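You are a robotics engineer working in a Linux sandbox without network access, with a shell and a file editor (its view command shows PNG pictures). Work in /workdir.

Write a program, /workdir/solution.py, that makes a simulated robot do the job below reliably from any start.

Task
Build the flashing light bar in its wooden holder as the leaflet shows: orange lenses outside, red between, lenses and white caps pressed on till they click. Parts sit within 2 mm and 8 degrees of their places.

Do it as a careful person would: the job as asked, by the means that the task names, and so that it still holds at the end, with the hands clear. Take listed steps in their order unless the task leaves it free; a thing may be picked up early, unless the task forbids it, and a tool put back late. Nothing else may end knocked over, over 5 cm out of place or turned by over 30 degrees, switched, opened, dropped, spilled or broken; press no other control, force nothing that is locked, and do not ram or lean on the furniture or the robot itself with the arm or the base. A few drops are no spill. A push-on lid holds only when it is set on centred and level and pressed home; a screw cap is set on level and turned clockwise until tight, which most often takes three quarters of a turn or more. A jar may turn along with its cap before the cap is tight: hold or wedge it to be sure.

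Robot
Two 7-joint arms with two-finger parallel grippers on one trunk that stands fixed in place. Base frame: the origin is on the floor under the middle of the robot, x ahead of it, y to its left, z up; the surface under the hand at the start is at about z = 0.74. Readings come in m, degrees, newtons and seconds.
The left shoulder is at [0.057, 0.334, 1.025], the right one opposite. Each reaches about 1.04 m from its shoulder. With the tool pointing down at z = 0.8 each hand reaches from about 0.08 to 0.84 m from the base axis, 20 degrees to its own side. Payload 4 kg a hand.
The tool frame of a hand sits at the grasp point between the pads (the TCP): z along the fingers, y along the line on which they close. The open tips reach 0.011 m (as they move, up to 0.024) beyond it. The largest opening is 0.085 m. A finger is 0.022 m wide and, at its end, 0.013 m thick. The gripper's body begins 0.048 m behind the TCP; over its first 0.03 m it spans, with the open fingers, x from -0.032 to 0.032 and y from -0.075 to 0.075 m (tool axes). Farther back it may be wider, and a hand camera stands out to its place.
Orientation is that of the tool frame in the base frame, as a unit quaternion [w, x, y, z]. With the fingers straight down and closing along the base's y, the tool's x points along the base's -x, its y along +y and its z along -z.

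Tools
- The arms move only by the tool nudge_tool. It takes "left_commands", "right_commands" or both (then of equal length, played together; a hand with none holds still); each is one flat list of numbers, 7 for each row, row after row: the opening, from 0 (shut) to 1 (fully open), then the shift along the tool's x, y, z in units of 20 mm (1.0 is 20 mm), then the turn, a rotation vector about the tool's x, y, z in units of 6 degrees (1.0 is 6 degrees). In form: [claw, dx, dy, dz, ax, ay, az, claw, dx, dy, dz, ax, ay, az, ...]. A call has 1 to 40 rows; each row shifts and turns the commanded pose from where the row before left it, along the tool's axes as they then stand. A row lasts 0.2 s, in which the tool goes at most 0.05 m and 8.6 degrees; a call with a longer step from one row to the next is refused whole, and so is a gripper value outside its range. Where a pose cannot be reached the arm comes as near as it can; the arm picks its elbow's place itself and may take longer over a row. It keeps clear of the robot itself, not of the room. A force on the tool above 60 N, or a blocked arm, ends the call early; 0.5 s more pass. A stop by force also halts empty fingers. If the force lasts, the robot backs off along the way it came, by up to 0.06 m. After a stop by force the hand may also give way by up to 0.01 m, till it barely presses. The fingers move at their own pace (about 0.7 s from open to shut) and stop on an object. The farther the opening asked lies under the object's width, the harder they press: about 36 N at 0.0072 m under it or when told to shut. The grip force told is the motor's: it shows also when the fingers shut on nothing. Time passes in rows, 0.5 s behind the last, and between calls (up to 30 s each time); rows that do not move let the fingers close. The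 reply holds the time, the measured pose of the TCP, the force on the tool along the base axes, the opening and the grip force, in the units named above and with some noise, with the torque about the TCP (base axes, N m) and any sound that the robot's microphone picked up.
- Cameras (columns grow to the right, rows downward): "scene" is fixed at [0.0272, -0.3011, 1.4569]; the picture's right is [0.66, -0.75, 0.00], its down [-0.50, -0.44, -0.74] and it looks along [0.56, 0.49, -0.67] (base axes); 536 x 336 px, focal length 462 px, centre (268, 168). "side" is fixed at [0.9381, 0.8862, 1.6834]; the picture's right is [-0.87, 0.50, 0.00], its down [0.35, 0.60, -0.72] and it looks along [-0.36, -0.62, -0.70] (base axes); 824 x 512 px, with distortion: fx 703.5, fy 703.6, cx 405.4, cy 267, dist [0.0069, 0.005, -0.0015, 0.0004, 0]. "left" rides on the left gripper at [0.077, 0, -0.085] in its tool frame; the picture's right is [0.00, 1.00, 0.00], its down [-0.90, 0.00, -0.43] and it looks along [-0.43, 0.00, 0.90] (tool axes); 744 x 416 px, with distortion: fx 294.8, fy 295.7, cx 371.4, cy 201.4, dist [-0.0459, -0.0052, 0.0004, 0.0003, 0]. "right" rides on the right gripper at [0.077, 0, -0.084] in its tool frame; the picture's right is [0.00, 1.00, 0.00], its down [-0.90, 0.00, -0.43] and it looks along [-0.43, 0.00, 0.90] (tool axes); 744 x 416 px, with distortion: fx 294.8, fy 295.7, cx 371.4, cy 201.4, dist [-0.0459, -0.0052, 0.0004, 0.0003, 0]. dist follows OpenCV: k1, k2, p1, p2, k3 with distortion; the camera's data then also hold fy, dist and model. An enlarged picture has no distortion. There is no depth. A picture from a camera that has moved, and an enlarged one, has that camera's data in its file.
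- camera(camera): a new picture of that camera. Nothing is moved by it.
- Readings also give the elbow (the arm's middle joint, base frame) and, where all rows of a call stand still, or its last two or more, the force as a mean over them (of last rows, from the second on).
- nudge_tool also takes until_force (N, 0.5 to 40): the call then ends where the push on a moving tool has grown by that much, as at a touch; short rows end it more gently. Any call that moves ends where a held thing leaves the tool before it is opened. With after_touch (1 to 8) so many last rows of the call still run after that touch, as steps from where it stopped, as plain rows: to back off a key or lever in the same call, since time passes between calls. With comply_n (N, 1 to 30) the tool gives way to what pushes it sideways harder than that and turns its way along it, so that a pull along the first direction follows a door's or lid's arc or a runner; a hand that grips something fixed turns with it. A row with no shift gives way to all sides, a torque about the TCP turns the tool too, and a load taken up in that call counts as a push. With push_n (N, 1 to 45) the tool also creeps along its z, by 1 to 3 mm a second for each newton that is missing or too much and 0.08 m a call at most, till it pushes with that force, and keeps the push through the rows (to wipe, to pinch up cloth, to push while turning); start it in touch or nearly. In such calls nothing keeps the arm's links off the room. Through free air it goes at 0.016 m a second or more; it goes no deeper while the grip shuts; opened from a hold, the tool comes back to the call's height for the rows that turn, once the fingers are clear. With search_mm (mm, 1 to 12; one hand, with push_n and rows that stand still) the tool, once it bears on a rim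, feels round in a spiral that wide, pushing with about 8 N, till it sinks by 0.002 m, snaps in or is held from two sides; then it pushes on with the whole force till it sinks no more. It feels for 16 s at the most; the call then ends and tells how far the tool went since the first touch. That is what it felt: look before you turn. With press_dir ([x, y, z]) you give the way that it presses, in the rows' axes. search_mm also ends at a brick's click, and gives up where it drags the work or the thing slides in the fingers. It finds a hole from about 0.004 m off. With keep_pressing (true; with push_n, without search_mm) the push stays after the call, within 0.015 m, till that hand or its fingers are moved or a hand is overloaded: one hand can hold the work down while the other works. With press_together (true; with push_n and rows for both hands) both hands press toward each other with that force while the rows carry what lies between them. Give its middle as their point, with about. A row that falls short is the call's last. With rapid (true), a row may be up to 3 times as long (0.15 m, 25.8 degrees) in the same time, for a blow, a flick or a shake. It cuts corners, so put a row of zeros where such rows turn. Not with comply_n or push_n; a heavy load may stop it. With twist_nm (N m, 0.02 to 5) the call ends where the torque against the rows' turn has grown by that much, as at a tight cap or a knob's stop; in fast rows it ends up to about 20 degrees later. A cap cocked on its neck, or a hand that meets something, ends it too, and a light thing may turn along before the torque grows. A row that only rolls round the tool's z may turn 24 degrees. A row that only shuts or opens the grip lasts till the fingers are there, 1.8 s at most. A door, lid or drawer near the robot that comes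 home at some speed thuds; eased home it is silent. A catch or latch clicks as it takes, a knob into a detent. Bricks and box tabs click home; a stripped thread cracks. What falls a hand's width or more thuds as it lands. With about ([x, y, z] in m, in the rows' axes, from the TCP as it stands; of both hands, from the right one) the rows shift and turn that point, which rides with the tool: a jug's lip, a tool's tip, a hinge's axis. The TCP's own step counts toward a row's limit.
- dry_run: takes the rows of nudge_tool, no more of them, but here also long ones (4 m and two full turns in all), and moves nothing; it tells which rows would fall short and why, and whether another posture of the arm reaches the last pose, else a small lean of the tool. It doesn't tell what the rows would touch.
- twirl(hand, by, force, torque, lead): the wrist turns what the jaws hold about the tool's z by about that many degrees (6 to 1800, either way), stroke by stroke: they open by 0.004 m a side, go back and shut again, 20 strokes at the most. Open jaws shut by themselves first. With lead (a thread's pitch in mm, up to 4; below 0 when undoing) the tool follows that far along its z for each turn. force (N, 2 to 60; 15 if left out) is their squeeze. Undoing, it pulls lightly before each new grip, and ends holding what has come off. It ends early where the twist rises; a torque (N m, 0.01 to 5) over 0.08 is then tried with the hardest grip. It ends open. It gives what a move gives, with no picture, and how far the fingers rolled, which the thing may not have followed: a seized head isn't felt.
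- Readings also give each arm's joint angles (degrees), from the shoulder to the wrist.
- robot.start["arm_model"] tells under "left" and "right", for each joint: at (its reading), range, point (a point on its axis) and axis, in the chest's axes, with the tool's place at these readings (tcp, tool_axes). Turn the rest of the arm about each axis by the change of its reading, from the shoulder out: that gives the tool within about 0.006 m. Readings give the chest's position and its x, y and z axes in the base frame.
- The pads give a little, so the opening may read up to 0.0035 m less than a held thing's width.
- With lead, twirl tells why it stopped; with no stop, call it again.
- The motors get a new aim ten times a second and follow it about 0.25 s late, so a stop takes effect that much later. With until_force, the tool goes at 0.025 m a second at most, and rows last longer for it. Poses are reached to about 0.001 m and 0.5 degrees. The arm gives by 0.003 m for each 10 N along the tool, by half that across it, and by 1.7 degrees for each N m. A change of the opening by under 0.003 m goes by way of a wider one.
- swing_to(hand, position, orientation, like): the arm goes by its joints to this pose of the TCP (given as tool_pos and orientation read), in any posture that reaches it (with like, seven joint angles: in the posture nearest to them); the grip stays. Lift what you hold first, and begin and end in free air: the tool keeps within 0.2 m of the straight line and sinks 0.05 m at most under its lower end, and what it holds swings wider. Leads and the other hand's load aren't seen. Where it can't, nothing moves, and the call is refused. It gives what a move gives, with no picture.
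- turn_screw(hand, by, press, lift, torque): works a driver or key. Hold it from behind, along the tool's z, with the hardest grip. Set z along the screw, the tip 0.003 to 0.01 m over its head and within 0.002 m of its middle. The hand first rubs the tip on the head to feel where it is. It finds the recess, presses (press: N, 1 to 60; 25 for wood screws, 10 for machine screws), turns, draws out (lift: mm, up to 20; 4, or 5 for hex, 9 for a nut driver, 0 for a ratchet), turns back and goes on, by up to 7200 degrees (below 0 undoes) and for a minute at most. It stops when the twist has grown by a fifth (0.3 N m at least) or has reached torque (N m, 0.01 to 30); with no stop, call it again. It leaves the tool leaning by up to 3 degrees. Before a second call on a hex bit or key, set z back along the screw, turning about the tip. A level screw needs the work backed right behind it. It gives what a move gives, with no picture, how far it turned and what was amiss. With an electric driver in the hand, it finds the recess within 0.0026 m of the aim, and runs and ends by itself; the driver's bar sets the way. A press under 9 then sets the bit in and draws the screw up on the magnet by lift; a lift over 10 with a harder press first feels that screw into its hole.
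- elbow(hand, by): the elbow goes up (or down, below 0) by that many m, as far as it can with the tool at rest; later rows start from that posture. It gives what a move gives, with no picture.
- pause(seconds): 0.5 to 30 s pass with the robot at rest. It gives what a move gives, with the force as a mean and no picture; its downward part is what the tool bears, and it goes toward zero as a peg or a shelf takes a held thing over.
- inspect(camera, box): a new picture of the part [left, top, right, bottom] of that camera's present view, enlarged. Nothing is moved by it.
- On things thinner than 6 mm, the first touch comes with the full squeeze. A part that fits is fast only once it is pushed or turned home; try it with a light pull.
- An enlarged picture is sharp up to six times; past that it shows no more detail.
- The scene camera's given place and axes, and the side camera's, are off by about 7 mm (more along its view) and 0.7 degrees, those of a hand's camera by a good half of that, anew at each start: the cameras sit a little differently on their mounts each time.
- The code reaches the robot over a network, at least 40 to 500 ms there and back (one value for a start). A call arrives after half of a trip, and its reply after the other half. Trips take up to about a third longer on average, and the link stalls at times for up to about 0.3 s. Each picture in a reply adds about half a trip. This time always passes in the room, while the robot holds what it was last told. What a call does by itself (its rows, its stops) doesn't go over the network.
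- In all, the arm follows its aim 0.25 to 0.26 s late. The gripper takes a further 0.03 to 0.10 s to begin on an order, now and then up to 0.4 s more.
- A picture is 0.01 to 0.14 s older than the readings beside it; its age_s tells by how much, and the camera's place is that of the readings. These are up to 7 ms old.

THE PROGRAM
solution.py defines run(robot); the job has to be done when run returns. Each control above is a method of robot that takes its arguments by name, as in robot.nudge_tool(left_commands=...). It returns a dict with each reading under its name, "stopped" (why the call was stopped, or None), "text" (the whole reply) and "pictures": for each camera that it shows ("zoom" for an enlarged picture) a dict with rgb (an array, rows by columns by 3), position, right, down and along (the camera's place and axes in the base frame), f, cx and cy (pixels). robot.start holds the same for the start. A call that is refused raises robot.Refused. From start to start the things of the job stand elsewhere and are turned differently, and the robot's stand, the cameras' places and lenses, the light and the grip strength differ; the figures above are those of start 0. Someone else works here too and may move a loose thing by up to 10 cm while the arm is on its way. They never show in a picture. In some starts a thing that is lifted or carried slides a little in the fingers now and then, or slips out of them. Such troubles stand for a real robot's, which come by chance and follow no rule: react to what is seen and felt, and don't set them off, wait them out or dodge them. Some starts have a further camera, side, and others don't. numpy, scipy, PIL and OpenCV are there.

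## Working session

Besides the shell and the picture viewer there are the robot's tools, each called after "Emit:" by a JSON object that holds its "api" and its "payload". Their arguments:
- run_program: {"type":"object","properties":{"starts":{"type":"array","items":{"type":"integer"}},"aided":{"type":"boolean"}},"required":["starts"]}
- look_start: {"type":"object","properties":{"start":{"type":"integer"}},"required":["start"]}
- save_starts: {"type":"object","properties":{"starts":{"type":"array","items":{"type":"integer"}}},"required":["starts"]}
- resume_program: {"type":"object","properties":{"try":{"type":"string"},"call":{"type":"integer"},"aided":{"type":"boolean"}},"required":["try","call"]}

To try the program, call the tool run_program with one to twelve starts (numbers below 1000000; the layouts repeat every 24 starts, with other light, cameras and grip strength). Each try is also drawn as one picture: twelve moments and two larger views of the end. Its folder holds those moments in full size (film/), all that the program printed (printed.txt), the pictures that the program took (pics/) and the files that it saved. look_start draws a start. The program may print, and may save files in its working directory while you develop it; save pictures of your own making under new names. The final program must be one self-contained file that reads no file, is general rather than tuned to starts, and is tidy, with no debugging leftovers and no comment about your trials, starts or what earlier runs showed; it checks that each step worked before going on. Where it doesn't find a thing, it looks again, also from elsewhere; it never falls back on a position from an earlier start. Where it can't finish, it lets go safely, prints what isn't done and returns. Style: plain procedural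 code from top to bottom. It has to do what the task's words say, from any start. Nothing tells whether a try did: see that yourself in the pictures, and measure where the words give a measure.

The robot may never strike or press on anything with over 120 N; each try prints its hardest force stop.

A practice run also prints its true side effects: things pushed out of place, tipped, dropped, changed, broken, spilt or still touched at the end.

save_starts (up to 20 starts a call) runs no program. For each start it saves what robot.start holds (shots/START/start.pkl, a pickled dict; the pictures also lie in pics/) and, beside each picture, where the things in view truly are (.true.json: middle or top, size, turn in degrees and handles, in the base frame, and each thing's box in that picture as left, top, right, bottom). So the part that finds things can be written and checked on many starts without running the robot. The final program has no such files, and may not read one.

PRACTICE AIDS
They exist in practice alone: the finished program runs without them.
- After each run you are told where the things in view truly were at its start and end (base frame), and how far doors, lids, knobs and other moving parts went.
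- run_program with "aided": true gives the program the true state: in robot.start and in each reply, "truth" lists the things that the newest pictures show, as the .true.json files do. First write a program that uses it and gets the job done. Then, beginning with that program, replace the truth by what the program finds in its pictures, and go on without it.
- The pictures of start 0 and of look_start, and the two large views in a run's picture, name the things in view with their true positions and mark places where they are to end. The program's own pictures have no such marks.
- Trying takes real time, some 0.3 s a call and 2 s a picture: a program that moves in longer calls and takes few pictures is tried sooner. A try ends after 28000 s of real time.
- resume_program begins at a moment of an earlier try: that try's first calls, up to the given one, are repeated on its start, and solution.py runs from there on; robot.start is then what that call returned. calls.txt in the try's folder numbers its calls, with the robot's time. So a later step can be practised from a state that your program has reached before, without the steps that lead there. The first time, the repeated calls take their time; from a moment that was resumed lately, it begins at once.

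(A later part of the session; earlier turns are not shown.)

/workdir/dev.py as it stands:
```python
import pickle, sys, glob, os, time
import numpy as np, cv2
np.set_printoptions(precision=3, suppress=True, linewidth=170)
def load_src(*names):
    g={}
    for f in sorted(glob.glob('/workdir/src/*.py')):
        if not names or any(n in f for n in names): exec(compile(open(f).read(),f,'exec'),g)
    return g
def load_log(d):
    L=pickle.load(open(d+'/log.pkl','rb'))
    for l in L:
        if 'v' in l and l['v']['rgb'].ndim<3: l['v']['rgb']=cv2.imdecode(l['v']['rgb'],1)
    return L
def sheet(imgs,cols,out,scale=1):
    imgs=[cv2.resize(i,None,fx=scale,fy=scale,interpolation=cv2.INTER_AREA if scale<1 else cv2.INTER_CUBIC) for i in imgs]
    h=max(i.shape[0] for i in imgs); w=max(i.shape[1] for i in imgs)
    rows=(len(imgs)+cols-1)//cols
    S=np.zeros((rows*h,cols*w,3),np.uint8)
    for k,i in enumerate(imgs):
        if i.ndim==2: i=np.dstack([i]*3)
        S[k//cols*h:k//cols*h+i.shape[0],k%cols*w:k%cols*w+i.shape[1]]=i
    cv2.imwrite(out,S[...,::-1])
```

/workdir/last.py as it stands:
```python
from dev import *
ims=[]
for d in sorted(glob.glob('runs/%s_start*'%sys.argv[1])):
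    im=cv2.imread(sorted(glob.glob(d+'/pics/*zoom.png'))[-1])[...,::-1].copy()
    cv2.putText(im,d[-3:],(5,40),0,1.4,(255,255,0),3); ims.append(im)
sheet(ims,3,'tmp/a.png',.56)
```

Emit:
{"api": "run_program", "payload": {"starts": [491,492,493,494,495,496,497,498,499,501,502,503]}}

```text
start 491: the program ran to its end; ended at 655 s after 269 calls; force stops 0; side effects: none; picture: runs/059_start491/film.png
truly, at the start (base frame, m): flasher unit middle [0.586, 0.259, 0.743], turned 163.0 degrees; flasher unit middle [0.505, 0.27, 0.743], turned 140.0 degrees; flasher unit middle [0.741, 0.072, 0.743], turned -167.0 degrees; flasher unit middle [0.581, 0.34, 0.743], turned 55.0 degrees; black front cover middle [0.669, 0.12, 0.748], turned -93.0 degrees; white post cap middle [0.565, 0.295, 0.747], turned -90.0 degrees; white post cap middle [0.727, 0.194, 0.747], turned -102.0 degrees; orange lens middle [0.446, -0.027, 0.75], turned -105.0 degrees; red lens middle [0.477, 0.057, 0.75], turned -70.0 degrees; red lens middle [0.619, -0.101, 0.75], turned -95.0 degrees; orange lens middle [0.549, -0.096, 0.75], turned -126.0 degrees; spacer sleeve middle [0.63, 0.408, 0.756], turned -90.0 degrees; teal round cell middle [0.55, 0.445, 0.751], turned -90.0 degrees; teal round cell middle [0.501, 0.445, 0.751], turned -90.0 degrees; spacer sleeve middle [0.63, 0.455, 0.756], turned -90.0 degrees; red signal lamp middle [0.44, 0.46, 0.752], turned -89.0 degrees
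truly, at the end (base frame, m): flasher unit middle [0.575, 0.177, 0.757], turned -91.0 degrees; flasher unit middle [0.574, 0.081, 0.757], turned -90.0 degrees; flasher unit middle [0.575, 0.034, 0.757], turned -90.0 degrees; flasher unit middle [0.575, 0.129, 0.757], turned -91.0 degrees; black front cover middle [0.574, 0.105, 0.762], turned -90.0 degrees; white post cap middle [0.575, 0.208, 0.777], turned -91.0 degrees; white post cap middle [0.574, 0.002, 0.777], turned -42.0 degrees; orange lens middle [0.574, 0.177, 0.774], turned -110.0 degrees; red lens middle [0.574, 0.129, 0.774], turned -74.0 degrees; red lens middle [0.574, 0.081, 0.774], turned -90.0 degrees; orange lens middle [0.574, 0.033, 0.774], turned -124.0 degrees; red signal lamp middle [0.44, 0.46, 0.752], turned -89.0 degrees; yellow t-shirt middle [0.529, -0.325, 0.778]; teal round cell middle [0.501, 0.445, 0.751], turned -90.0 degrees; green signal lamp middle [0.44, 0.51, 0.752], turned -85.0 degrees; teal round cell middle [0.55, 0.445, 0.751], turned -90.0 degrees
The light bar is built.

start 492: the program ran to its end; ended at 766 s after 329 calls; force stops 0; side effects: none; picture: runs/059_start492/film.png
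truly, at the start (base frame, m): flasher unit middle [0.553, 0.279, 0.743], turned 120.0 degrees; flasher unit middle [0.618, -0.088, 0.745], turned 138.0 degrees; flasher unit middle [0.728, 0.164, 0.743], turned 82.0 degrees; flasher unit middle [0.768, 0.103, 0.743], turned -139.0 degrees; black front cover middle [0.792, -0.053, 0.748], turned 86.0 degrees; white post cap middle [0.701, 0.236, 0.747], turned -64.0 degrees; white post cap middle [0.747, 0.243, 0.747], turned -27.0 degrees; orange lens middle [0.523, -0.143, 0.75], turned -88.0 degrees; red lens middle [0.556, -0.083, 0.75], turned -104.0 degrees; red lens middle [0.631, -0.163, 0.75], turned 47.0 degrees; orange lens middle [0.567, -0.204, 0.75], turned -94.0 degrees; red signal lamp middle [0.54, 0.36, 0.752], turned -89.0 degrees; teal round cell middle [0.6, 0.345, 0.751], turned -90.0 degrees; green signal lamp middle [0.54, 0.41, 0.752], turned -85.0 degrees; grey back plate middle [0.675, 0.005, 0.763], turned -90.0 degrees; teal round cell middle [0.65, 0.345, 0.751], turned -90.0 degrees
truly, at the end (base frame, m): flasher unit middle [0.674, 0.078, 0.757], turned -90.0 degrees; flasher unit middle [0.675, -0.019, 0.757], turned -90.0 degrees; flasher unit middle [0.675, 0.03, 0.757], turned -90.0 degrees; flasher unit middle [0.675, -0.067, 0.757], turned -90.0 degrees; black front cover middle [0.675, 0.006, 0.762], turned 90.0 degrees; white post cap middle [0.675, 0.108, 0.777], turned -63.0 degrees; white post cap middle [0.675, -0.098, 0.777], turned -16.0 degrees; orange lens middle [0.674, 0.078, 0.774], turned -178.0 degrees; red lens middle [0.675, -0.018, 0.774], turned -104.0 degrees; red lens middle [0.674, 0.03, 0.774], turned 49.0 degrees; orange lens middle [0.675, -0.066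, 0.774], turned -97.0 degrees; green signal lamp middle [0.54, 0.41, 0.752], turned -85.0 degrees; blue relay middle [0.547, 0.462, 0.758], turned -95.0 degrees; red signal lamp middle [0.54, 0.36, 0.752], turned -89.0 degrees; yellow fuse carrier middle [0.547, 0.51, 0.752], turned -86.0 degrees; yellow t-shirt middle [0.629, -0.425, 0.778]
Trouble: the flasher sits askew in the fingers
Trouble: the cap is not where it was seen
The light bar is built.

start 493: the program ran to its end; ended at 551 s after 262 calls; force stops 0; side effects: none; picture: runs/059_start493/film.png
truly, at the start (base frame, m): flasher unit middle [0.7, 0.172, 0.743], turned -42.0 degrees; flasher unit middle [0.643, 0.151, 0.743], turned -106.0 degrees; flasher unit middle [0.537, 0.246, 0.743], turned 39.0 degrees; flasher unit middle [0.495, 0.162, 0.745], turned -7.0 degrees; black front cover middle [0.715, -0.06, 0.748], turned -86.0 degrees; white post cap middle [0.546, 0.171, 0.747], turned -115.0 degrees; white post cap middle [0.752, 0.088, 0.747], turned -109.0 degrees; orange lens middle [0.458, -0.112, 0.75], turned -117.0 degrees; red lens middle [0.443, -0.013, 0.75], turned 132.0 degrees; red lens middle [0.547, -0.158, 0.75], turned -98.0 degrees; orange lens middle [0.437, -0.19, 0.75], turned -69.0 degrees; teal round cell middle [0.5, 0.345, 0.751], turned -90.0 degrees; red signal lamp middle [0.44, 0.36, 0.752], turned -89.0 degrees; teal round cell middle [0.55, 0.345, 0.751], turned -90.0 degrees; green signal lamp middle [0.44, 0.41, 0.752], turned -85.0 degrees; spacer sleeve middle [0.63, 0.308, 0.756], turned -90.0 degrees
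truly, at the end (base frame, m): flasher unit middle [0.575, -0.019, 0.757], turned -90.0 degrees; flasher unit middle [0.576, -0.067, 0.757], turned -90.0 degrees; flasher unit middle [0.576, 0.077, 0.757], turned -90.0 degrees; flasher unit middle [0.576, 0.029, 0.757], turned -90.0 degrees; black front cover middle [0.575, 0.005, 0.762], turned -90.0 degrees; white post cap middle [0.575, 0.108, 0.777], turned -116.0 degrees; white post cap middle [0.576, -0.098, 0.777], turned -50.0 degrees; orange lens middle [0.575, 0.077, 0.774], turned -118.0 degrees; red lens middle [0.575, 0.029, 0.774], turned 162.0 degrees; red lens middle [0.575, -0.019, 0.774], turned -101.0 degrees; orange lens middle [0.575, -0.067, 0.774], turned -7.0 degrees; yellow t-shirt middle [0.529, -0.425, 0.778]; blue relay middle [0.447, 0.462, 0.758], turned -95.0 degrees; green signal lamp middle [0.44, 0.41, 0.752], turned -85.0 degrees; red signal lamp middle [0.44, 0.36, 0.752], turned -89.0 degrees; teal round cell middle [0.5, 0.345, 0.751], turned -90.0 degrees
The light bar is built.

start 494: the program ran to its end; ended at 744 s after 337 calls; force stops 0; side effects: none; picture: runs/059_start494/film.png
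truly, at the start (base frame, m): flasher unit middle [0.557, -0.005, 0.743], turned 29.0 degrees; flasher unit middle [0.775, 0.228, 0.743], turned -8.0 degrees; flasher unit middle [0.713, 0.216, 0.743], turned -133.0 degrees; flasher unit middle [0.645, 0.276, 0.743], turned 127.0 degrees; black front cover middle [0.809, 0.031, 0.748], turned -91.0 degrees; white post cap middle [0.65, 0.219, 0.747], turned 40.0 degrees; white post cap middle [0.747, 0.169, 0.747], turned -146.0 degrees; orange lens middle [0.54, -0.14, 0.75], turned -101.0 degrees; red lens middle [0.568, -0.06, 0.75], turned -83.0 degrees; red lens middle [0.726, -0.2, 0.75], turned -73.0 degrees; orange lens middle [0.573, -0.21, 0.75], turned -98.0 degrees; red signal lamp middle [0.54, 0.36, 0.752], turned -89.0 degrees; teal round cell middle [0.6, 0.345, 0.751], turned -90.0 degrees; green signal lamp middle [0.54, 0.41, 0.752], turned -85.0 degrees; teal round cell middle [0.65, 0.345, 0.751], turned -90.0 degrees; blue relay middle [0.547, 0.462, 0.758], turned -95.0 degrees
truly, at the end (base frame, m): flasher unit middle [0.675, -0.018, 0.757], turned -90.0 degrees; flasher unit middle [0.675, -0.067, 0.757], turned -90.0 degrees; flasher unit middle [0.675, 0.077, 0.757], turned -90.0 degrees; flasher unit middle [0.675, 0.029, 0.757], turned -90.0 degrees; black front cover middle [0.676, 0.005, 0.762], turned -90.0 degrees; white post cap middle [0.675, 0.108, 0.777], turned 40.0 degrees; white post cap middle [0.675, -0.098, 0.777], turned -131.0 degrees; orange lens middle [0.675, 0.077, 0.774], turned -164.0 degrees; red lens middle [0.676, -0.019, 0.774], turned -81.0 degrees; red lens middle [0.676, 0.029, 0.774], turned -71.0 degrees; orange lens middle [0.676, -0.067, 0.774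], turned -96.0 degrees; green signal lamp middle [0.54, 0.41, 0.752], turned -85.0 degrees; blue relay middle [0.547, 0.462, 0.758], turned -95.0 degrees; red signal lamp middle [0.54, 0.36, 0.752], turned -89.0 degrees; yellow fuse carrier middle [0.547, 0.51, 0.752], turned -86.0 degrees; yellow t-shirt middle [0.629, -0.425, 0.778]
Trouble: the flasher sits askew in the fingers
Trouble: the flasher is not where it was seen
Trouble: the fingers met something on the way to the flasher
The light bar is built.

start 495: the program ran to its end; ended at 747 s after 343 calls; force stops 0; side effects: none; picture: runs/059_start495/film.png
truly, at the start (base frame, m): flasher unit middle [0.731, -0.039, 0.743], turned -78.0 degrees; flasher unit middle [0.473, -0.042, 0.743], turned -52.0 degrees; flasher unit middle [0.536, 0.155, 0.743], turned 170.0 degrees; flasher unit middle [0.505, 0.053, 0.753], turned -27.0 degrees; black front cover middle [0.754, -0.214, 0.748], turned -68.0 degrees; white post cap middle [0.736, 0.07, 0.747], turned -117.0 degrees; white post cap middle [0.665, 0.082, 0.747], turned -87.0 degrees; orange lens middle [0.489, -0.194, 0.75], turned -78.0 degrees; red lens middle [0.51, -0.122, 0.75], turned -172.0 degrees; red lens middle [0.606, -0.302, 0.75], turned -172.0 degrees; orange lens middle [0.495, -0.293, 0.75], turned -102.0 degrees; red signal lamp middle [0.49, 0.26, 0.752], turned -89.0 degrees; teal round cell middle [0.55, 0.245, 0.751], turned -90.0 degrees; green signal lamp middle [0.49, 0.31, 0.752], turned -85.0 degrees; teal round cell middle [0.6, 0.245, 0.751], turned -90.0 degrees; blue relay middle [0.497, 0.362, 0.758], turned -95.0 degrees
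truly, at the end (base frame, m): flasher unit middle [0.626, -0.119, 0.757], turned -90.0 degrees; flasher unit middle [0.626, -0.071, 0.757], turned -90.0 degrees; flasher unit middle [0.626, -0.023, 0.757], turned -90.0 degrees; flasher unit middle [0.626, -0.167, 0.757], turned -90.0 degrees; black front cover middle [0.625, -0.094, 0.762], turned -90.0 degrees; white post cap middle [0.625, -0.198, 0.777], turned -118.0 degrees; white post cap middle [0.626, 0.008, 0.777], turned -86.0 degrees; orange lens middle [0.625, -0.022, 0.774], turned -14.0 degrees; red lens middle [0.625, -0.118, 0.774], turned -171.0 degrees; red lens middle [0.625, -0.07, 0.774], turned -173.0 degrees; orange lens middle [0.625, -0.166, 0.774], turned -56.0 degrees; blue relay middle [0.497, 0.362, 0.758], turned -95.0 degrees; yellow fuse carrier middle [0.497, 0.41, 0.752], turned -86.0 degrees; brown probe block middle [0.497, 0.455, 0.752], turned -92.0 degrees; green signal lamp middle [0.49, 0.31, 0.752], turned -85.0 degrees; sample strip middle [0.585, 0.385, 0.755], turned -90.0 degrees
Trouble: the flasher is not where it was seen
Trouble: the fingers did not close on the flasher as they should
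Trouble: the cover did not go into its place
The light bar is built.

start 496: the program ran to its end; ended at 635 s after 275 calls; force stops 0; side effects: none; picture: runs/059_start496/film.png
truly, at the start (base frame, m): flasher unit middle [0.732, 0.076, 0.743], turned 0.0 degrees; flasher unit middle [0.647, 0.193, 0.743], turned -115.0 degrees; flasher unit middle [0.474, 0.091, 0.743], turned -151.0 degrees; flasher unit middle [0.589, 0.254, 0.743], turned -70.0 degrees; black front cover middle [0.718, -0.125, 0.748], turned 91.0 degrees; white post cap middle [0.604, 0.192, 0.747], turned -97.0 degrees; white post cap middle [0.725, 0.142, 0.747], turned -56.0 degrees; orange lens middle [0.517, -0.122, 0.75], turned 127.0 degrees; red lens middle [0.478, -0.053, 0.75], turned -91.0 degrees; red lens middle [0.582, -0.198, 0.75], turned -105.0 degrees; orange lens middle [0.483, -0.211, 0.75], turned -105.0 degrees; yellow t-shirt middle [0.579, -0.425, 0.778]; grey basket middle [0.67, -0.43, 0.77], turned -90.0 degrees; grey back plate middle [0.625, 0.005, 0.763], turned -90.0 degrees; teal round cell middle [0.55, 0.345, 0.751], turned -90.0 degrees; red signal lamp middle [0.49, 0.36, 0.752], turned -89.0 degrees
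truly, at the end (base frame, m): flasher unit middle [0.625, -0.019, 0.757], turned -90.0 degrees; flasher unit middle [0.625, 0.029, 0.757], turned -90.0 degrees; flasher unit middle [0.625, -0.067, 0.757], turned -90.0 degrees; flasher unit middle [0.625, 0.077, 0.757], turned -90.0 degrees; black front cover middle [0.626, 0.005, 0.762], turned 90.0 degrees; white post cap middle [0.625, 0.108, 0.777], turned -96.0 degrees; white post cap middle [0.625, -0.098, 0.777], turned -56.0 degrees; orange lens middle [0.626, -0.067, 0.774], turned 125.0 degrees; red lens middle [0.626, 0.029, 0.774], turned -19.0 degrees; red lens middle [0.626, -0.019, 0.774], turned -106.0 degrees; orange lens middle [0.626, 0.077, 0.774], turned -62.0 degrees; blue relay middle [0.497, 0.462, 0.758], turned -95.0 degrees; green signal lamp middle [0.49, 0.41, 0.752], turned -85.0 degrees; red signal lamp middle [0.49, 0.36, 0.752], turned -89.0 degrees; yellow t-shirt middle [0.579, -0.425, 0.778]; yellow fuse carrier middle [0.497, 0.51, 0.752], turned -86.0 degrees
Trouble: the flasher is not where it was seen
Trouble: the flasher slipped out of the fingers
The light bar is built.

start 497: the program ran to its end; ended at 662 s after 284 calls; force stops 0; side effects: none; picture: runs/059_start497/film.png
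truly, at the start (base frame, m): flasher unit middle [0.644, 0.205, 0.743], turned 144.0 degrees; flasher unit middle [0.506, 0.063, 0.743], turned -18.0 degrees; flasher unit middle [0.686, 0.303, 0.743], turned 172.0 degrees; flasher unit middle [0.813, -0.137, 0.743], turned 99.0 degrees; black front cover middle [0.821, 0.018, 0.748], turned 100.0 degrees; white post cap middle [0.749, 0.141, 0.747], turned -116.0 degrees; white post cap middle [0.75, 0.253, 0.747], turned -80.0 degrees; orange lens middle [0.577, -0.084, 0.75], turned -100.0 degrees; red lens middle [0.527, -0.009, 0.75], turned -101.0 degrees; red lens middle [0.641, -0.113, 0.75], turned -95.0 degrees; orange lens middle [0.563, -0.158, 0.75], turned 137.0 degrees; red signal lamp middle [0.54, 0.41, 0.752], turned -89.0 degrees; teal round cell middle [0.6, 0.395, 0.751], turned -90.0 degrees; teal round cell middle [0.65, 0.395, 0.751], turned -90.0 degrees; green signal lamp middle [0.54, 0.46, 0.752], turned -85.0 degrees; spacer sleeve middle [0.73, 0.358, 0.756], turned -90.0 degrees
truly, at the end (base frame, m): flasher unit middle [0.675, 0.03, 0.757], turned -90.0 degrees; flasher unit middle [0.675, 0.079, 0.757], turned -90.0 degrees; flasher unit middle [0.675, 0.127, 0.757], turned -90.0 degrees; flasher unit middle [0.675, -0.018, 0.757], turned -90.0 degrees; black front cover middle [0.675, 0.054, 0.762], turned 90.0 degrees; white post cap middle [0.676, -0.048, 0.777], turned -116.0 degrees; white post cap middle [0.675, 0.158, 0.777], turned -81.0 degrees; orange lens middle [0.675, 0.126, 0.774], turned -103.0 degrees; red lens middle [0.675, 0.078, 0.774], turned -171.0 degrees; red lens middle [0.675, 0.03, 0.774], turned -99.0 degrees; orange lens middle [0.675, -0.018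, 0.774], turned 136.0 degrees; red signal lamp middle [0.54, 0.41, 0.752], turned -89.0 degrees; green signal lamp middle [0.54, 0.46, 0.752], turned -85.0 degrees; blue relay middle [0.547, 0.512, 0.758], turned -95.0 degrees; yellow t-shirt middle [0.629, -0.375, 0.778]; teal round cell middle [0.6, 0.395, 0.751], turned -90.0 degrees
Trouble: the cover is not where it was seen
The light bar is built.

start 498: the program ran to its end; ended at 598 s after 285 calls; force stops 0; side effects: none; picture: runs/059_start498/film.png
truly, at the start (base frame, m): flasher unit middle [0.705, 0.2, 0.743], turned 134.0 degrees; flasher unit middle [0.438, 0.103, 0.743], turned -161.0 degrees; flasher unit middle [0.498, 0.123, 0.747], turned -86.0 degrees; flasher unit middle [0.712, 0.11, 0.743], turned -103.0 degrees; black front cover middle [0.709, -0.051, 0.748], turned -89.0 degrees; white post cap middle [0.574, 0.235, 0.747], turned -69.0 degrees; white post cap middle [0.775, 0.083, 0.747], turned -110.0 degrees; orange lens middle [0.487, -0.125, 0.75], turned 27.0 degrees; red lens middle [0.509, -0.052, 0.75], turned -113.0 degrees; red lens middle [0.584, -0.163, 0.75], turned -112.0 degrees; orange lens middle [0.507, -0.209, 0.75], turned -132.0 degrees; red signal lamp middle [0.49, 0.36, 0.752], turned -89.0 degrees; teal round cell middle [0.55, 0.345, 0.751], turned -90.0 degrees; teal round cell middle [0.6, 0.345, 0.751], turned -90.0 degrees; green signal lamp middle [0.49, 0.41, 0.752], turned -85.0 degrees; spacer sleeve middle [0.68, 0.308, 0.756], turned -90.0 degrees
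truly, at the end (base frame, m): flasher unit middle [0.626, 0.076, 0.757], turned -90.0 degrees; flasher unit middle [0.625, -0.067, 0.757], turned -90.0 degrees; flasher unit middle [0.626, 0.029, 0.757], turned -90.0 degrees; flasher unit middle [0.625, -0.019, 0.757], turned -90.0 degrees; black front cover middle [0.626, 0.005, 0.762], turned -90.0 degrees; white post cap middle [0.626, 0.108, 0.777], turned -68.0 degrees; white post cap middle [0.626, -0.098, 0.777], turned -109.0 degrees; orange lens middle [0.626, 0.077, 0.774], turned 33.0 degrees; red lens middle [0.626, -0.019, 0.774], turned -109.0 degrees; red lens middle [0.626, 0.029, 0.774], turned -117.0 degrees; orange lens middle [0.626, -0.067, 0.774], turned -135.0 degrees; blue relay middle [0.497, 0.462, 0.758], turned -95.0 degrees; green signal lamp middle [0.49, 0.41, 0.752], turned -85.0 degrees; red signal lamp middle [0.49, 0.36, 0.752], turned -89.0 degrees; yellow t-shirt middle [0.579, -0.425, 0.778]; yellow fuse carrier middle [0.497, 0.51, 0.752], turned -86.0 degrees
Trouble: the flasher is not where it was seen
Trouble: the orange lens slipped out of the fingers
The light bar is built.

start 499: the program ran to its end; ended at 652 s after 307 calls; force stops 0; side effects: none; picture: runs/059_start499/film.png
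truly, at the start (base frame, m): flasher unit middle [0.615, 0.037, 0.743], turned -91.0 degrees; flasher unit middle [0.636, 0.161, 0.743], turned -145.0 degrees; flasher unit middle [0.53, -0.056, 0.743], turned -82.0 degrees; flasher unit middle [0.749, -0.145, 0.743], turned 70.0 degrees; black front cover middle [0.83, -0.068, 0.748], turned -102.0 degrees; white post cap middle [0.757, 0.031, 0.747], turned -105.0 degrees; white post cap middle [0.691, 0.143, 0.747], turned -69.0 degrees; orange lens middle [0.588, -0.19, 0.75], turned -79.0 degrees; red lens middle [0.564, -0.118, 0.75], turned 66.0 degrees; red lens middle [0.691, -0.274, 0.75], turned 6.0 degrees; orange lens middle [0.597, -0.282, 0.75], turned -84.0 degrees; red signal lamp middle [0.54, 0.26, 0.752], turned -89.0 degrees; grey back plate middle [0.675, -0.095, 0.763], turned -90.0 degrees; yellow t-shirt middle [0.629, -0.525, 0.778]; teal round cell middle [0.6, 0.245, 0.751], turned -90.0 degrees; green signal lamp middle [0.54, 0.31, 0.752], turned -85.0 degrees
truly, at the end (base frame, m): flasher unit middle [0.675, -0.119, 0.757], turned -90.0 degrees; flasher unit middle [0.675, -0.167, 0.757], turned -90.0 degrees; flasher unit middle [0.675, -0.071, 0.757], turned -90.0 degrees; flasher unit middle [0.675, -0.023, 0.757], turned -90.0 degrees; black front cover middle [0.674, -0.094, 0.762], turned -90.0 degrees; white post cap middle [0.675, -0.198, 0.777], turned -115.0 degrees; white post cap middle [0.675, 0.008, 0.777], turned -68.0 degrees; orange lens middle [0.674, -0.022, 0.774], turned -82.0 degrees; red lens middle [0.675, -0.118, 0.774], turned 66.0 degrees; red lens middle [0.674, -0.07, 0.774], turned 12.0 degrees; orange lens middle [0.675, -0.166, 0.774], turned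 -85.0 degrees; blue relay middle [0.547, 0.362, 0.758], turned -95.0 degrees; yellow fuse carrier middle [0.547, 0.41, 0.752], turned -86.0 degrees; brown probe block middle [0.547, 0.455, 0.752], turned -92.0 degrees; green signal lamp middle [0.54, 0.31, 0.752], turned -85.0 degrees; red signal lamp middle [0.54, 0.26, 0.752], turned -89.0 degrees
Trouble: the cap slipped out of the fingers
The light bar is built.

start 501: the program ran to its end; ended at 545 s after 276 calls; force stops 0; side effects: none; picture: runs/059_start501/film.png
truly, at the start (base frame, m): flasher unit middle [0.43, 0.229, 0.743], turned 180.0 degrees; flasher unit middle [0.631, 0.172, 0.743], turned 61.0 degrees; flasher unit middle [0.545, -0.193, 0.743], turned -18.0 degrees; flasher unit middle [0.423, -0.257, 0.743], turned -51.0 degrees; black front cover middle [0.7, -0.031, 0.748], turned -97.0 degrees; white post cap middle [0.515, 0.152, 0.747], turned -97.0 degrees; white post cap middle [0.603, 0.129, 0.747], turned -69.0 degrees; orange lens middle [0.48, -0.177, 0.75], turned -100.0 degrees; red lens middle [0.434, -0.086, 0.75], turned -159.0 degrees; red lens middle [0.568, -0.258, 0.75], turned 12.0 degrees; orange lens middle [0.484, -0.257, 0.75], turned -71.0 degrees; spacer sleeve middle [0.63, 0.258, 0.756], turned -90.0 degrees; teal round cell middle [0.5, 0.295, 0.751], turned -90.0 degrees; teal round cell middle [0.55, 0.295, 0.751], turned -90.0 degrees; red signal lamp middle [0.44, 0.31, 0.752], turned -89.0 degrees; spacer sleeve middle [0.63, 0.305, 0.756], turned -90.0 degrees
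truly, at the end (base frame, m): flasher unit middle [0.576, 0.027, 0.757], turned -90.0 degrees; flasher unit middle [0.575, -0.116, 0.757], turned -90.0 degrees; flasher unit middle [0.575, -0.02, 0.757], turned -90.0 degrees; flasher unit middle [0.576, -0.068, 0.757], turned -90.0 degrees; black front cover middle [0.575, -0.045, 0.762], turned -90.0 degrees; white post cap middle [0.575, 0.058, 0.777], turned -97.0 degrees; white post cap middle [0.575, -0.148, 0.777], turned -70.0 degrees; orange lens middle [0.575, 0.027, 0.774], turned -101.0 degrees; red lens middle [0.575, -0.069, 0.774], turned -99.0 degrees; red lens middle [0.575, -0.021, 0.774], turned 9.0 degrees; orange lens middle [0.575, -0.117, 0.774], turned -73.0 degrees; blue relay middle [0.447, 0.412, 0.758], turned -95.0 degrees; yellow fuse carrier middle [0.447, 0.46, 0.752], turned -86.0 degrees; green signal lamp middle [0.44, 0.36, 0.752], turned -85.0 degrees; yellow t-shirt middle [0.529, -0.475, 0.778]; brown probe block middle [0.447, 0.505, 0.752], turned -92.0 degrees
Trouble: the flasher sits askew in the fingers
Trouble: the cover slipped out of the fingers
The light bar is built.

start 502: the program ran to its end; ended at 560 s after 271 calls; force stops 0; side effects: none; picture: runs/059_start502/film.png
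truly, at the start (base frame, m): flasher unit middle [0.47, -0.121, 0.743], turned 86.0 degrees; flasher unit middle [0.608, 0.17, 0.743], turned 127.0 degrees; flasher unit middle [0.742, 0.016, 0.743], turned 172.0 degrees; flasher unit middle [0.463, 0.181, 0.743], turned 26.0 degrees; black front cover middle [0.749, -0.168, 0.748], turned -102.0 degrees; white post cap middle [0.586, 0.183, 0.747], turned -71.0 degrees; white post cap middle [0.657, 0.184, 0.747], turned -76.0 degrees; orange lens middle [0.489, -0.185, 0.75], turned -121.0 degrees; red lens middle [0.54, -0.116, 0.75], turned -83.0 degrees; red lens middle [0.645, -0.253, 0.75], turned -65.0 degrees; orange lens middle [0.509, -0.27, 0.75], turned -99.0 degrees; teal round cell middle [0.55, 0.295, 0.751], turned -90.0 degrees; red signal lamp middle [0.49, 0.31, 0.752], turned -89.0 degrees; teal round cell middle [0.6, 0.295, 0.751], turned -90.0 degrees; green signal lamp middle [0.49, 0.36, 0.752], turned -85.0 degrees; spacer sleeve middle [0.68, 0.258, 0.756], turned -90.0 degrees
truly, at the end (base frame, m): flasher unit middle [0.625, -0.116, 0.757], turned -90.0 degrees; flasher unit middle [0.625, 0.027, 0.757], turned -90.0 degrees; flasher unit middle [0.626, -0.068, 0.757], turned -90.0 degrees; flasher unit middle [0.626, -0.02, 0.757], turned -90.0 degrees; black front cover middle [0.625, -0.044, 0.762], turned -90.0 degrees; white post cap middle [0.625, 0.058, 0.777], turned -71.0 degrees; white post cap middle [0.625, -0.148, 0.777], turned -30.0 degrees; orange lens middle [0.625, 0.028, 0.774], turned -57.0 degrees; red lens middle [0.625, -0.068, 0.774], turned -83.0 degrees; red lens middle [0.625, -0.02, 0.774], turned -64.0 degrees; orange lens middle [0.625, -0.116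, 0.774], turned -100.0 degrees; blue relay middle [0.497, 0.412, 0.758], turned -95.0 degrees; yellow fuse carrier middle [0.497, 0.46, 0.752], turned -86.0 degrees; green signal lamp middle [0.49, 0.36, 0.752], turned -85.0 degrees; brown probe block middle [0.497, 0.505, 0.752], turned -92.0 degrees; red signal lamp middle [0.49, 0.31, 0.752], turned -89.0 degrees
Trouble: the cap is not where it was seen
The light bar is built.

start 503: the program ran to its end; ended at 579 s after 279 calls; force stops 0; side effects: none; picture: runs/059_start503/film.png
truly, at the start (base frame, m): flasher unit middle [0.694, 0.158, 0.743], turned -39.0 degrees; flasher unit middle [0.455, 0.248, 0.743], turned -16.0 degrees; flasher unit middle [0.725, 0.054, 0.743], turned 162.0 degrees; flasher unit middle [0.584, -0.236, 0.743], turned 179.0 degrees; black front cover middle [0.709, -0.152, 0.748], turned -100.0 degrees; white post cap middle [0.581, 0.139, 0.747], turned 40.0 degrees; white post cap middle [0.716, 0.096, 0.747], turned -66.0 degrees; orange lens middle [0.481, -0.189, 0.75], turned -78.0 degrees; red lens middle [0.43, -0.092, 0.75], turned -76.0 degrees; red lens middle [0.527, -0.264, 0.75], turned -87.0 degrees; orange lens middle [0.443, -0.247, 0.75], turned -88.0 degrees; teal round cell middle [0.5, 0.295, 0.751], turned -90.0 degrees; teal round cell middle [0.55, 0.295, 0.751], turned -90.0 degrees; red signal lamp middle [0.44, 0.31, 0.752], turned -89.0 degrees; spacer sleeve middle [0.63, 0.258, 0.756], turned -90.0 degrees; spacer sleeve middle [0.63, 0.305, 0.756], turned -90.0 degrees
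truly, at the end (base frame, m): flasher unit middle [0.575, -0.02, 0.757], turned -90.0 degrees; flasher unit middle [0.575, 0.027, 0.757], turned -90.0 degrees; flasher unit middle [0.575, -0.069, 0.757], turned -90.0 degrees; flasher unit middle [0.575, -0.117, 0.757], turned -90.0 degrees; black front cover middle [0.575, -0.045, 0.762], turned -90.0 degrees; white post cap middle [0.575, 0.058, 0.777], turned 41.0 degrees; white post cap middle [0.575, -0.148, 0.777], turned -66.0 degrees; orange lens middle [0.575, 0.027, 0.774], turned -76.0 degrees; red lens middle [0.575, -0.021, 0.774], turned -2.0 degrees; red lens middle [0.575, -0.069, 0.774], turned -89.0 degrees; orange lens middle [0.575, -0.117, 0.774], turned -44.0 degrees; blue relay middle [0.447, 0.412, 0.758], turned -95.0 degrees; yellow fuse carrier middle [0.447, 0.46, 0.752], turned -86.0 degrees; yellow t-shirt middle [0.529, -0.475, 0.778]; green signal lamp middle [0.44, 0.36, 0.752], turned -85.0 degrees; brown probe block middle [0.447, 0.505, 0.752], turned -92.0 degrees
Trouble: the cap is not where it was seen
The light bar is built.
```

```bash
cd /workdir; python last.py 059; for d in runs/059_start*; do echo "$d: $(tr '\n' '|' < $d/printed.txt | cut -c1-300)"; done
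```

```text
runs/059_start491: The light bar is built.|
runs/059_start492: Trouble: the flasher sits askew in the fingers|Trouble: the cap is not where it was seen|The light bar is built.|
runs/059_start493: The light bar is built.|
runs/059_start494: Trouble: the flasher sits askew in the fingers|Trouble: the flasher is not where it was seen|Trouble: the fingers met something on the way to the flasher|The light bar is built.|
runs/059_start495: Trouble: the flasher is not where it was seen|Trouble: the fingers did not close on the flasher as they should|Trouble: the cover did not go into its place|The light bar is built.|
runs/059_start496: Trouble: the flasher is not where it was seen|Trouble: the flasher slipped out of the fingers|The light bar is built.|
runs/059_start497: Trouble: the cover is not where it was seen|The light bar is built.|
runs/059_start498: Trouble: the flasher is not where it was seen|Trouble: the orange lens slipped out of the fingers|The light bar is built.|
runs/059_start499: Trouble: the cap slipped out of the fingers|The light bar is built.|
runs/059_start501: Trouble: the flasher sits askew in the fingers|Trouble: the cover slipped out of the fingers|The light bar is built.|
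runs/059_start502: Trouble: the cap is not where it was seen|The light bar is built.|
runs/059_start503: Trouble: the cap is not where it was seen|The light bar is built.|
```

View /workdir/tmp/a.png

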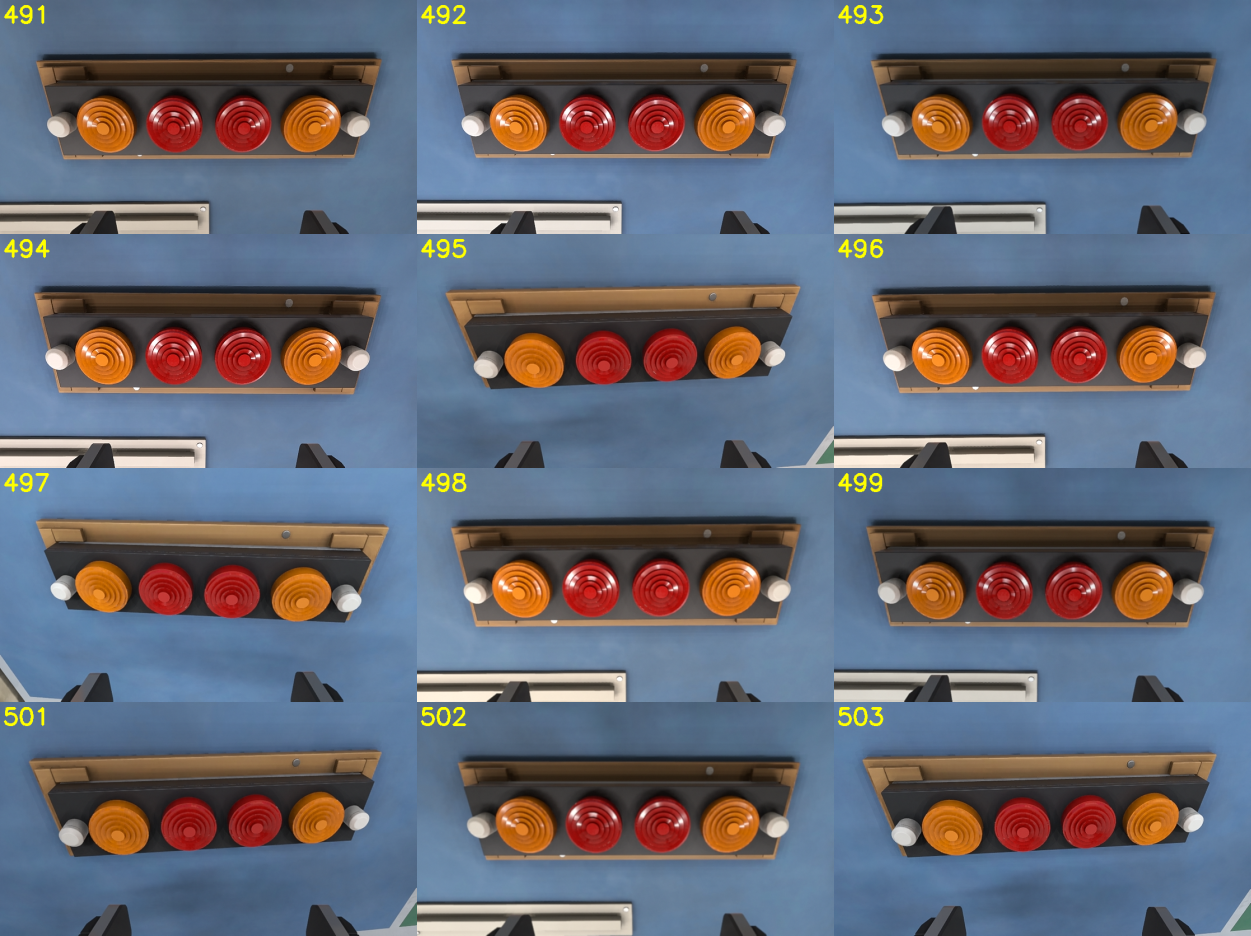

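```bash
cd /workdir; ls runs/059_start495 | head; ls runs/059_start495/pics | wc -l; sed -n 1,400p runs/059_start495/calls.txt | cut -c1-150 | sed -n 150,235p
```

```text
calls.txt
film
film.png
pics
printed.txt
solution.py
110
150 369.8 s nudge_tool
151 374.6 s nudge_tool
152 376.5 s nudge_tool
153 377.4 s nudge_tool
154 378.2 s nudge_tool
155 379.2 s nudge_tool
156 381.7 s nudge_tool
157 381.8 s inspect
158 384.0 s nudge_tool
159 386.0 s nudge_tool
160 387.3 s nudge_tool
161 388.3 s nudge_tool
162 389.6 s nudge_tool
163 392.4 s nudge_tool
164 392.4 s inspect
165 394.0 s nudge_tool
166 396.8 s nudge_tool
167 397.8 s nudge_tool
168 398.6 s nudge_tool
169 399.7 s nudge_tool
170 404.5 s nudge_tool
171 404.6 s inspect
172 414.2 s nudge_tool
173 414.2 s inspect
174 416.6 s nudge_tool
175 418.6 s nudge_tool
176 419.8 s nudge_tool
177 420.5 s nudge_tool
178 421.7 s nudge_tool
179 422.7 s nudge_tool
180 425.3 s nudge_tool
181 426.1 s nudge_tool
182 429.1 s nudge_tool
183 431.5 s nudge_tool
184 433.9 s nudge_tool
185 436.4 s nudge_tool
186 453.5 s nudge_tool
187 454.3 s nudge_tool
188 455.7 s nudge_tool
189 456.8 s pause
190 459.3 s nudge_tool
191 460.9 s nudge_tool
192 461.9 s nudge_tool
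193 462.7 s nudge_tool
194 463.8 s nudge_tool
195 470.9 s nudge_tool
196 471.0 s inspect
197 476.2 s nudge_tool
198 477.6 s nudge_tool
199 479.5 s nudge_tool
200 481.1 s nudge_tool
201 482.8 s nudge_tool
202 487.0 s nudge_tool
203 487.1 s inspect
204 494.4 s nudge_tool
205 494.4 s inspect
206 499.0 s nudge_tool
207 499.1 s inspect
208 510.0 s nudge_tool
209 510.1 s inspect
210 512.9 s nudge_tool
211 514.9 s nudge_tool
212 516.2 s nudge_tool
213 517.2 s nudge_tool
214 518.2 s nudge_tool
215 520.4 s nudge_tool
216 521.2 s nudge_tool
217 524.7 s nudge_tool
218 525.7 s nudge_tool
219 526.5 s nudge_tool
220 527.5 s nudge_tool
221 534.6 s nudge_tool
222 534.7 s inspect
223 542.5 s nudge_tool
224 542.6 s inspect
225 550.1 s nudge_tool
226 551.1 s swing_to
227 555.3 s nudge_tool
228 555.4 s inspect
229 557.3 s nudge_tool
230 559.3 s nudge_tool
231 560.5 s nudge_tool
232 561.6 s nudge_tool
233 562.6 s nudge_tool
234 564.9 s nudge_tool
235 565.6 s nudge_tool
```

View /workdir/runs/059_start495/film.png

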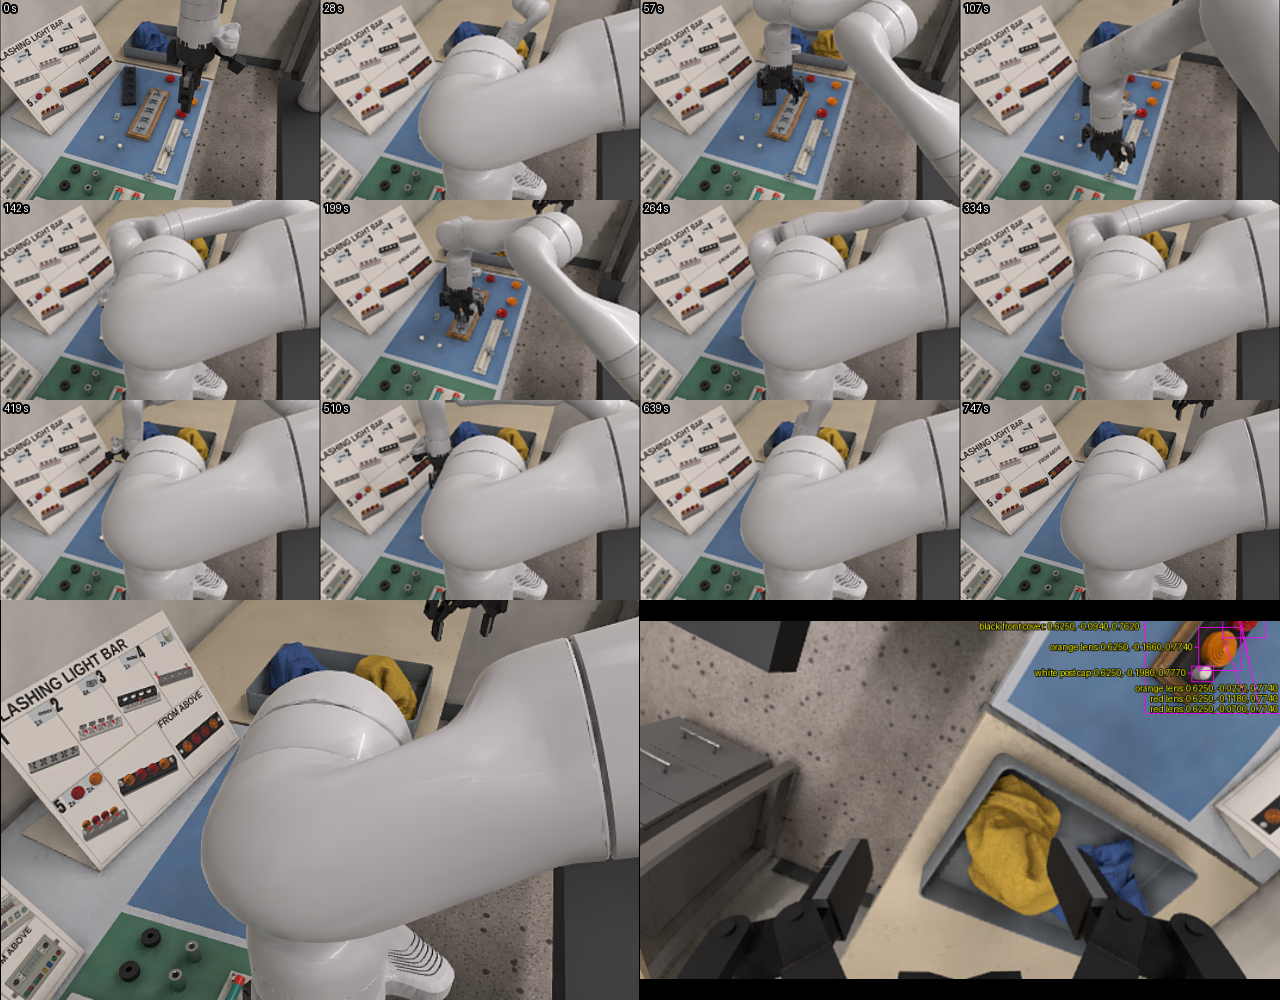

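```bash
cd /workdir; cat pv.py; ls runs/059_start495/pics | grep png | tr '\n' ' '
```

```text
from dev import *
import json
# pv.py run cols scale from to : the program's pictures
fs=sorted(glob.glob(sys.argv[1]+'/pics/*zoom.png'))[int(sys.argv[4]):int(sys.argv[5])]
ims=[]
for i,f in enumerate(fs):
    im=cv2.imread(f)[...,::-1].copy(); d=json.load(open(f[:-3]+'json')); p=np.array(d['position']); a=np.array(d['along'])
    cv2.putText(im,'%d %s'%(i+int(sys.argv[4]),np.round(p[:2],2)),(5,40),0,1.4,(255,255,0),3); ims.append(im)
sheet(ims,int(sys.argv[2]),'tmp/a.png',float(sys.argv[3]))
000_left.png 000_right.png 000_scene.png 000_side.png 006_zoom.png 008_zoom.png 011_zoom.png 013_zoom.png 016_zoom.png 019_zoom.png 021_zoom.png 027_zoom.png 029_zoom.png 032_zoom.png 034_zoom.png 037_zoom.png 040_zoom.png 042_zoom.png 045_zoom.png 063_zoom.png 071_zoom.png 074_zoom.png 078_zoom.png 081_zoom.png 090_zoom.png 098_zoom.png 106_zoom.png 110_zoom.png 113_zoom.png 127_zoom.png 134_zoom.png 143_zoom.png 157_zoom.png 164_zoom.png 173_zoom.png 186_zoom.png 193_zoom.png 201_zoom.png 203_zoom.png 228_zoom.png 236_zoom.png 238_zoom.png 240_zoom.png 243_zoom.png 256_zoom.png 259_zoom.png 263_zoom.png 281_zoom.png 296_zoom.png 314_zoom.png 316_zoom.png 331_zoom.png 347_zoom.png 365_zoom.png 381_zoom.png 
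```

```bash
cd /workdir; python pv.py runs/059_start495 3 .56 27 39; grep -n "def fit_cover" -A75 solution.py | head -130
```

```text
(no output)
```

View /workdir/tmp/a.png

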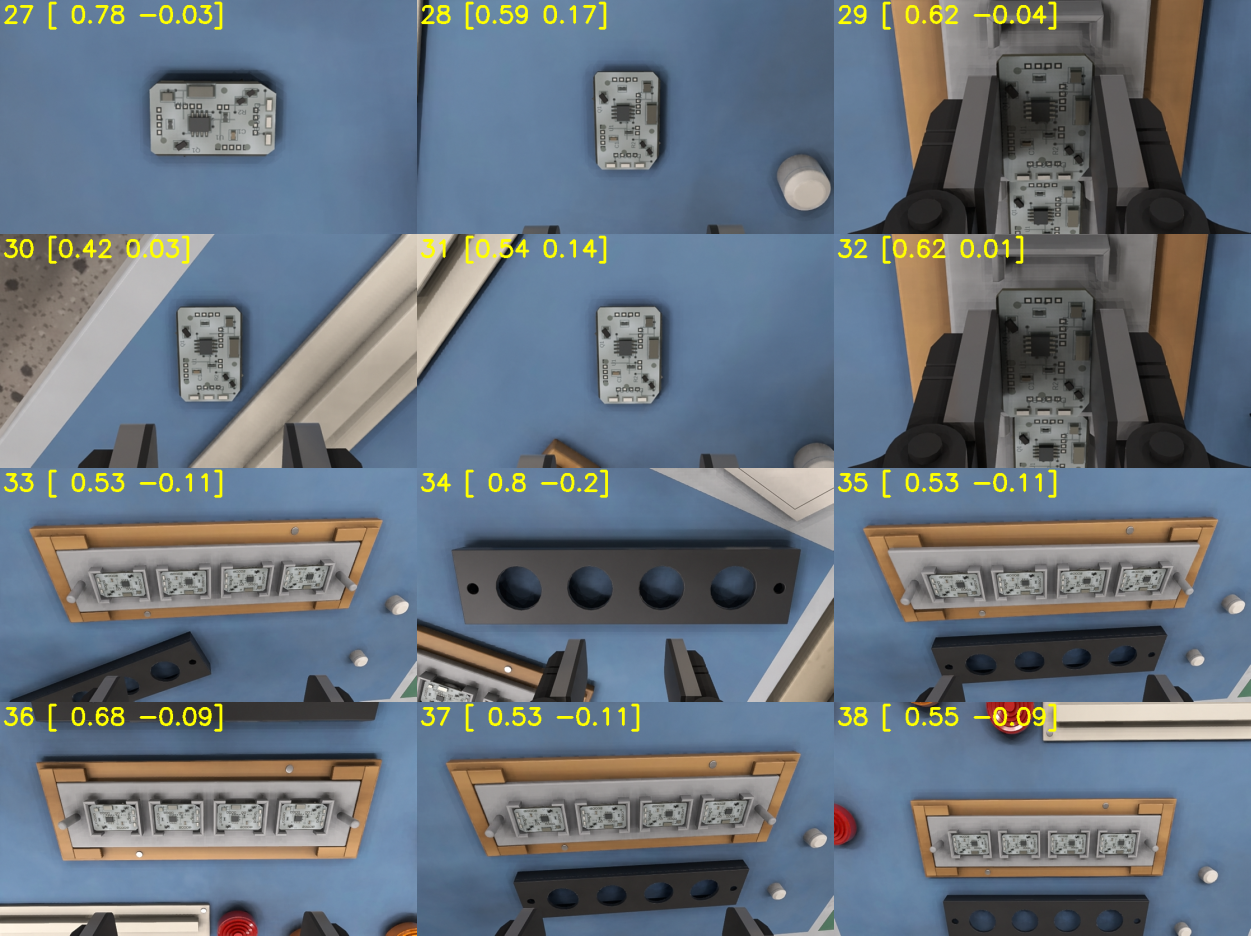

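```bash
cd /workdir; cat runs/058_start*/printed.txt runs/059_start*/printed.txt | sort | uniq -c | sort -rn; md5sum solution.py runs/058_start480/solution.py runs/059_start503/solution.py; grep -nE "truth|open\(|imwrite|imread|pickle|np\.(load|save)|sleep" solution.py; grep -nE "^(import|from) " solution.py; python -m py_compile solution.py && echo compiles
```

```text
     24 The light bar is built.
      7 Trouble: the flasher sits askew in the fingers
      7 Trouble: the flasher is not where it was seen
      4 Trouble: the cap is not where it was seen
      2 Trouble: the flasher slipped out of the fingers
      2 Trouble: the fingers did not close on the flasher as they should
      1 Trouble: the orange lens slipped out of the fingers
      1 Trouble: the orange lens is not where it was seen
      1 Trouble: the fingers met something on the way to the flasher
      1 Trouble: the cover slipped out of the fingers
      1 Trouble: the cover is not where it was seen
      1 Trouble: the cover did not go into its place
      1 Trouble: the cap slipped out of the fingers
1debcaff285cbf5aee9c37d673d7851b  solution.py
1debcaff285cbf5aee9c37d673d7851b  runs/058_start480/solution.py
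1debcaff285cbf5aee9c37d673d7851b  runs/059_start503/solution.py
7:import contextlib
8:import functools
9:import itertools
11:import cv2
12:import numpy as np
13:from scipy.ndimage import gaussian_filter1d, map_coordinates
14:from scipy.spatial.transform import Rotation
compiles
```

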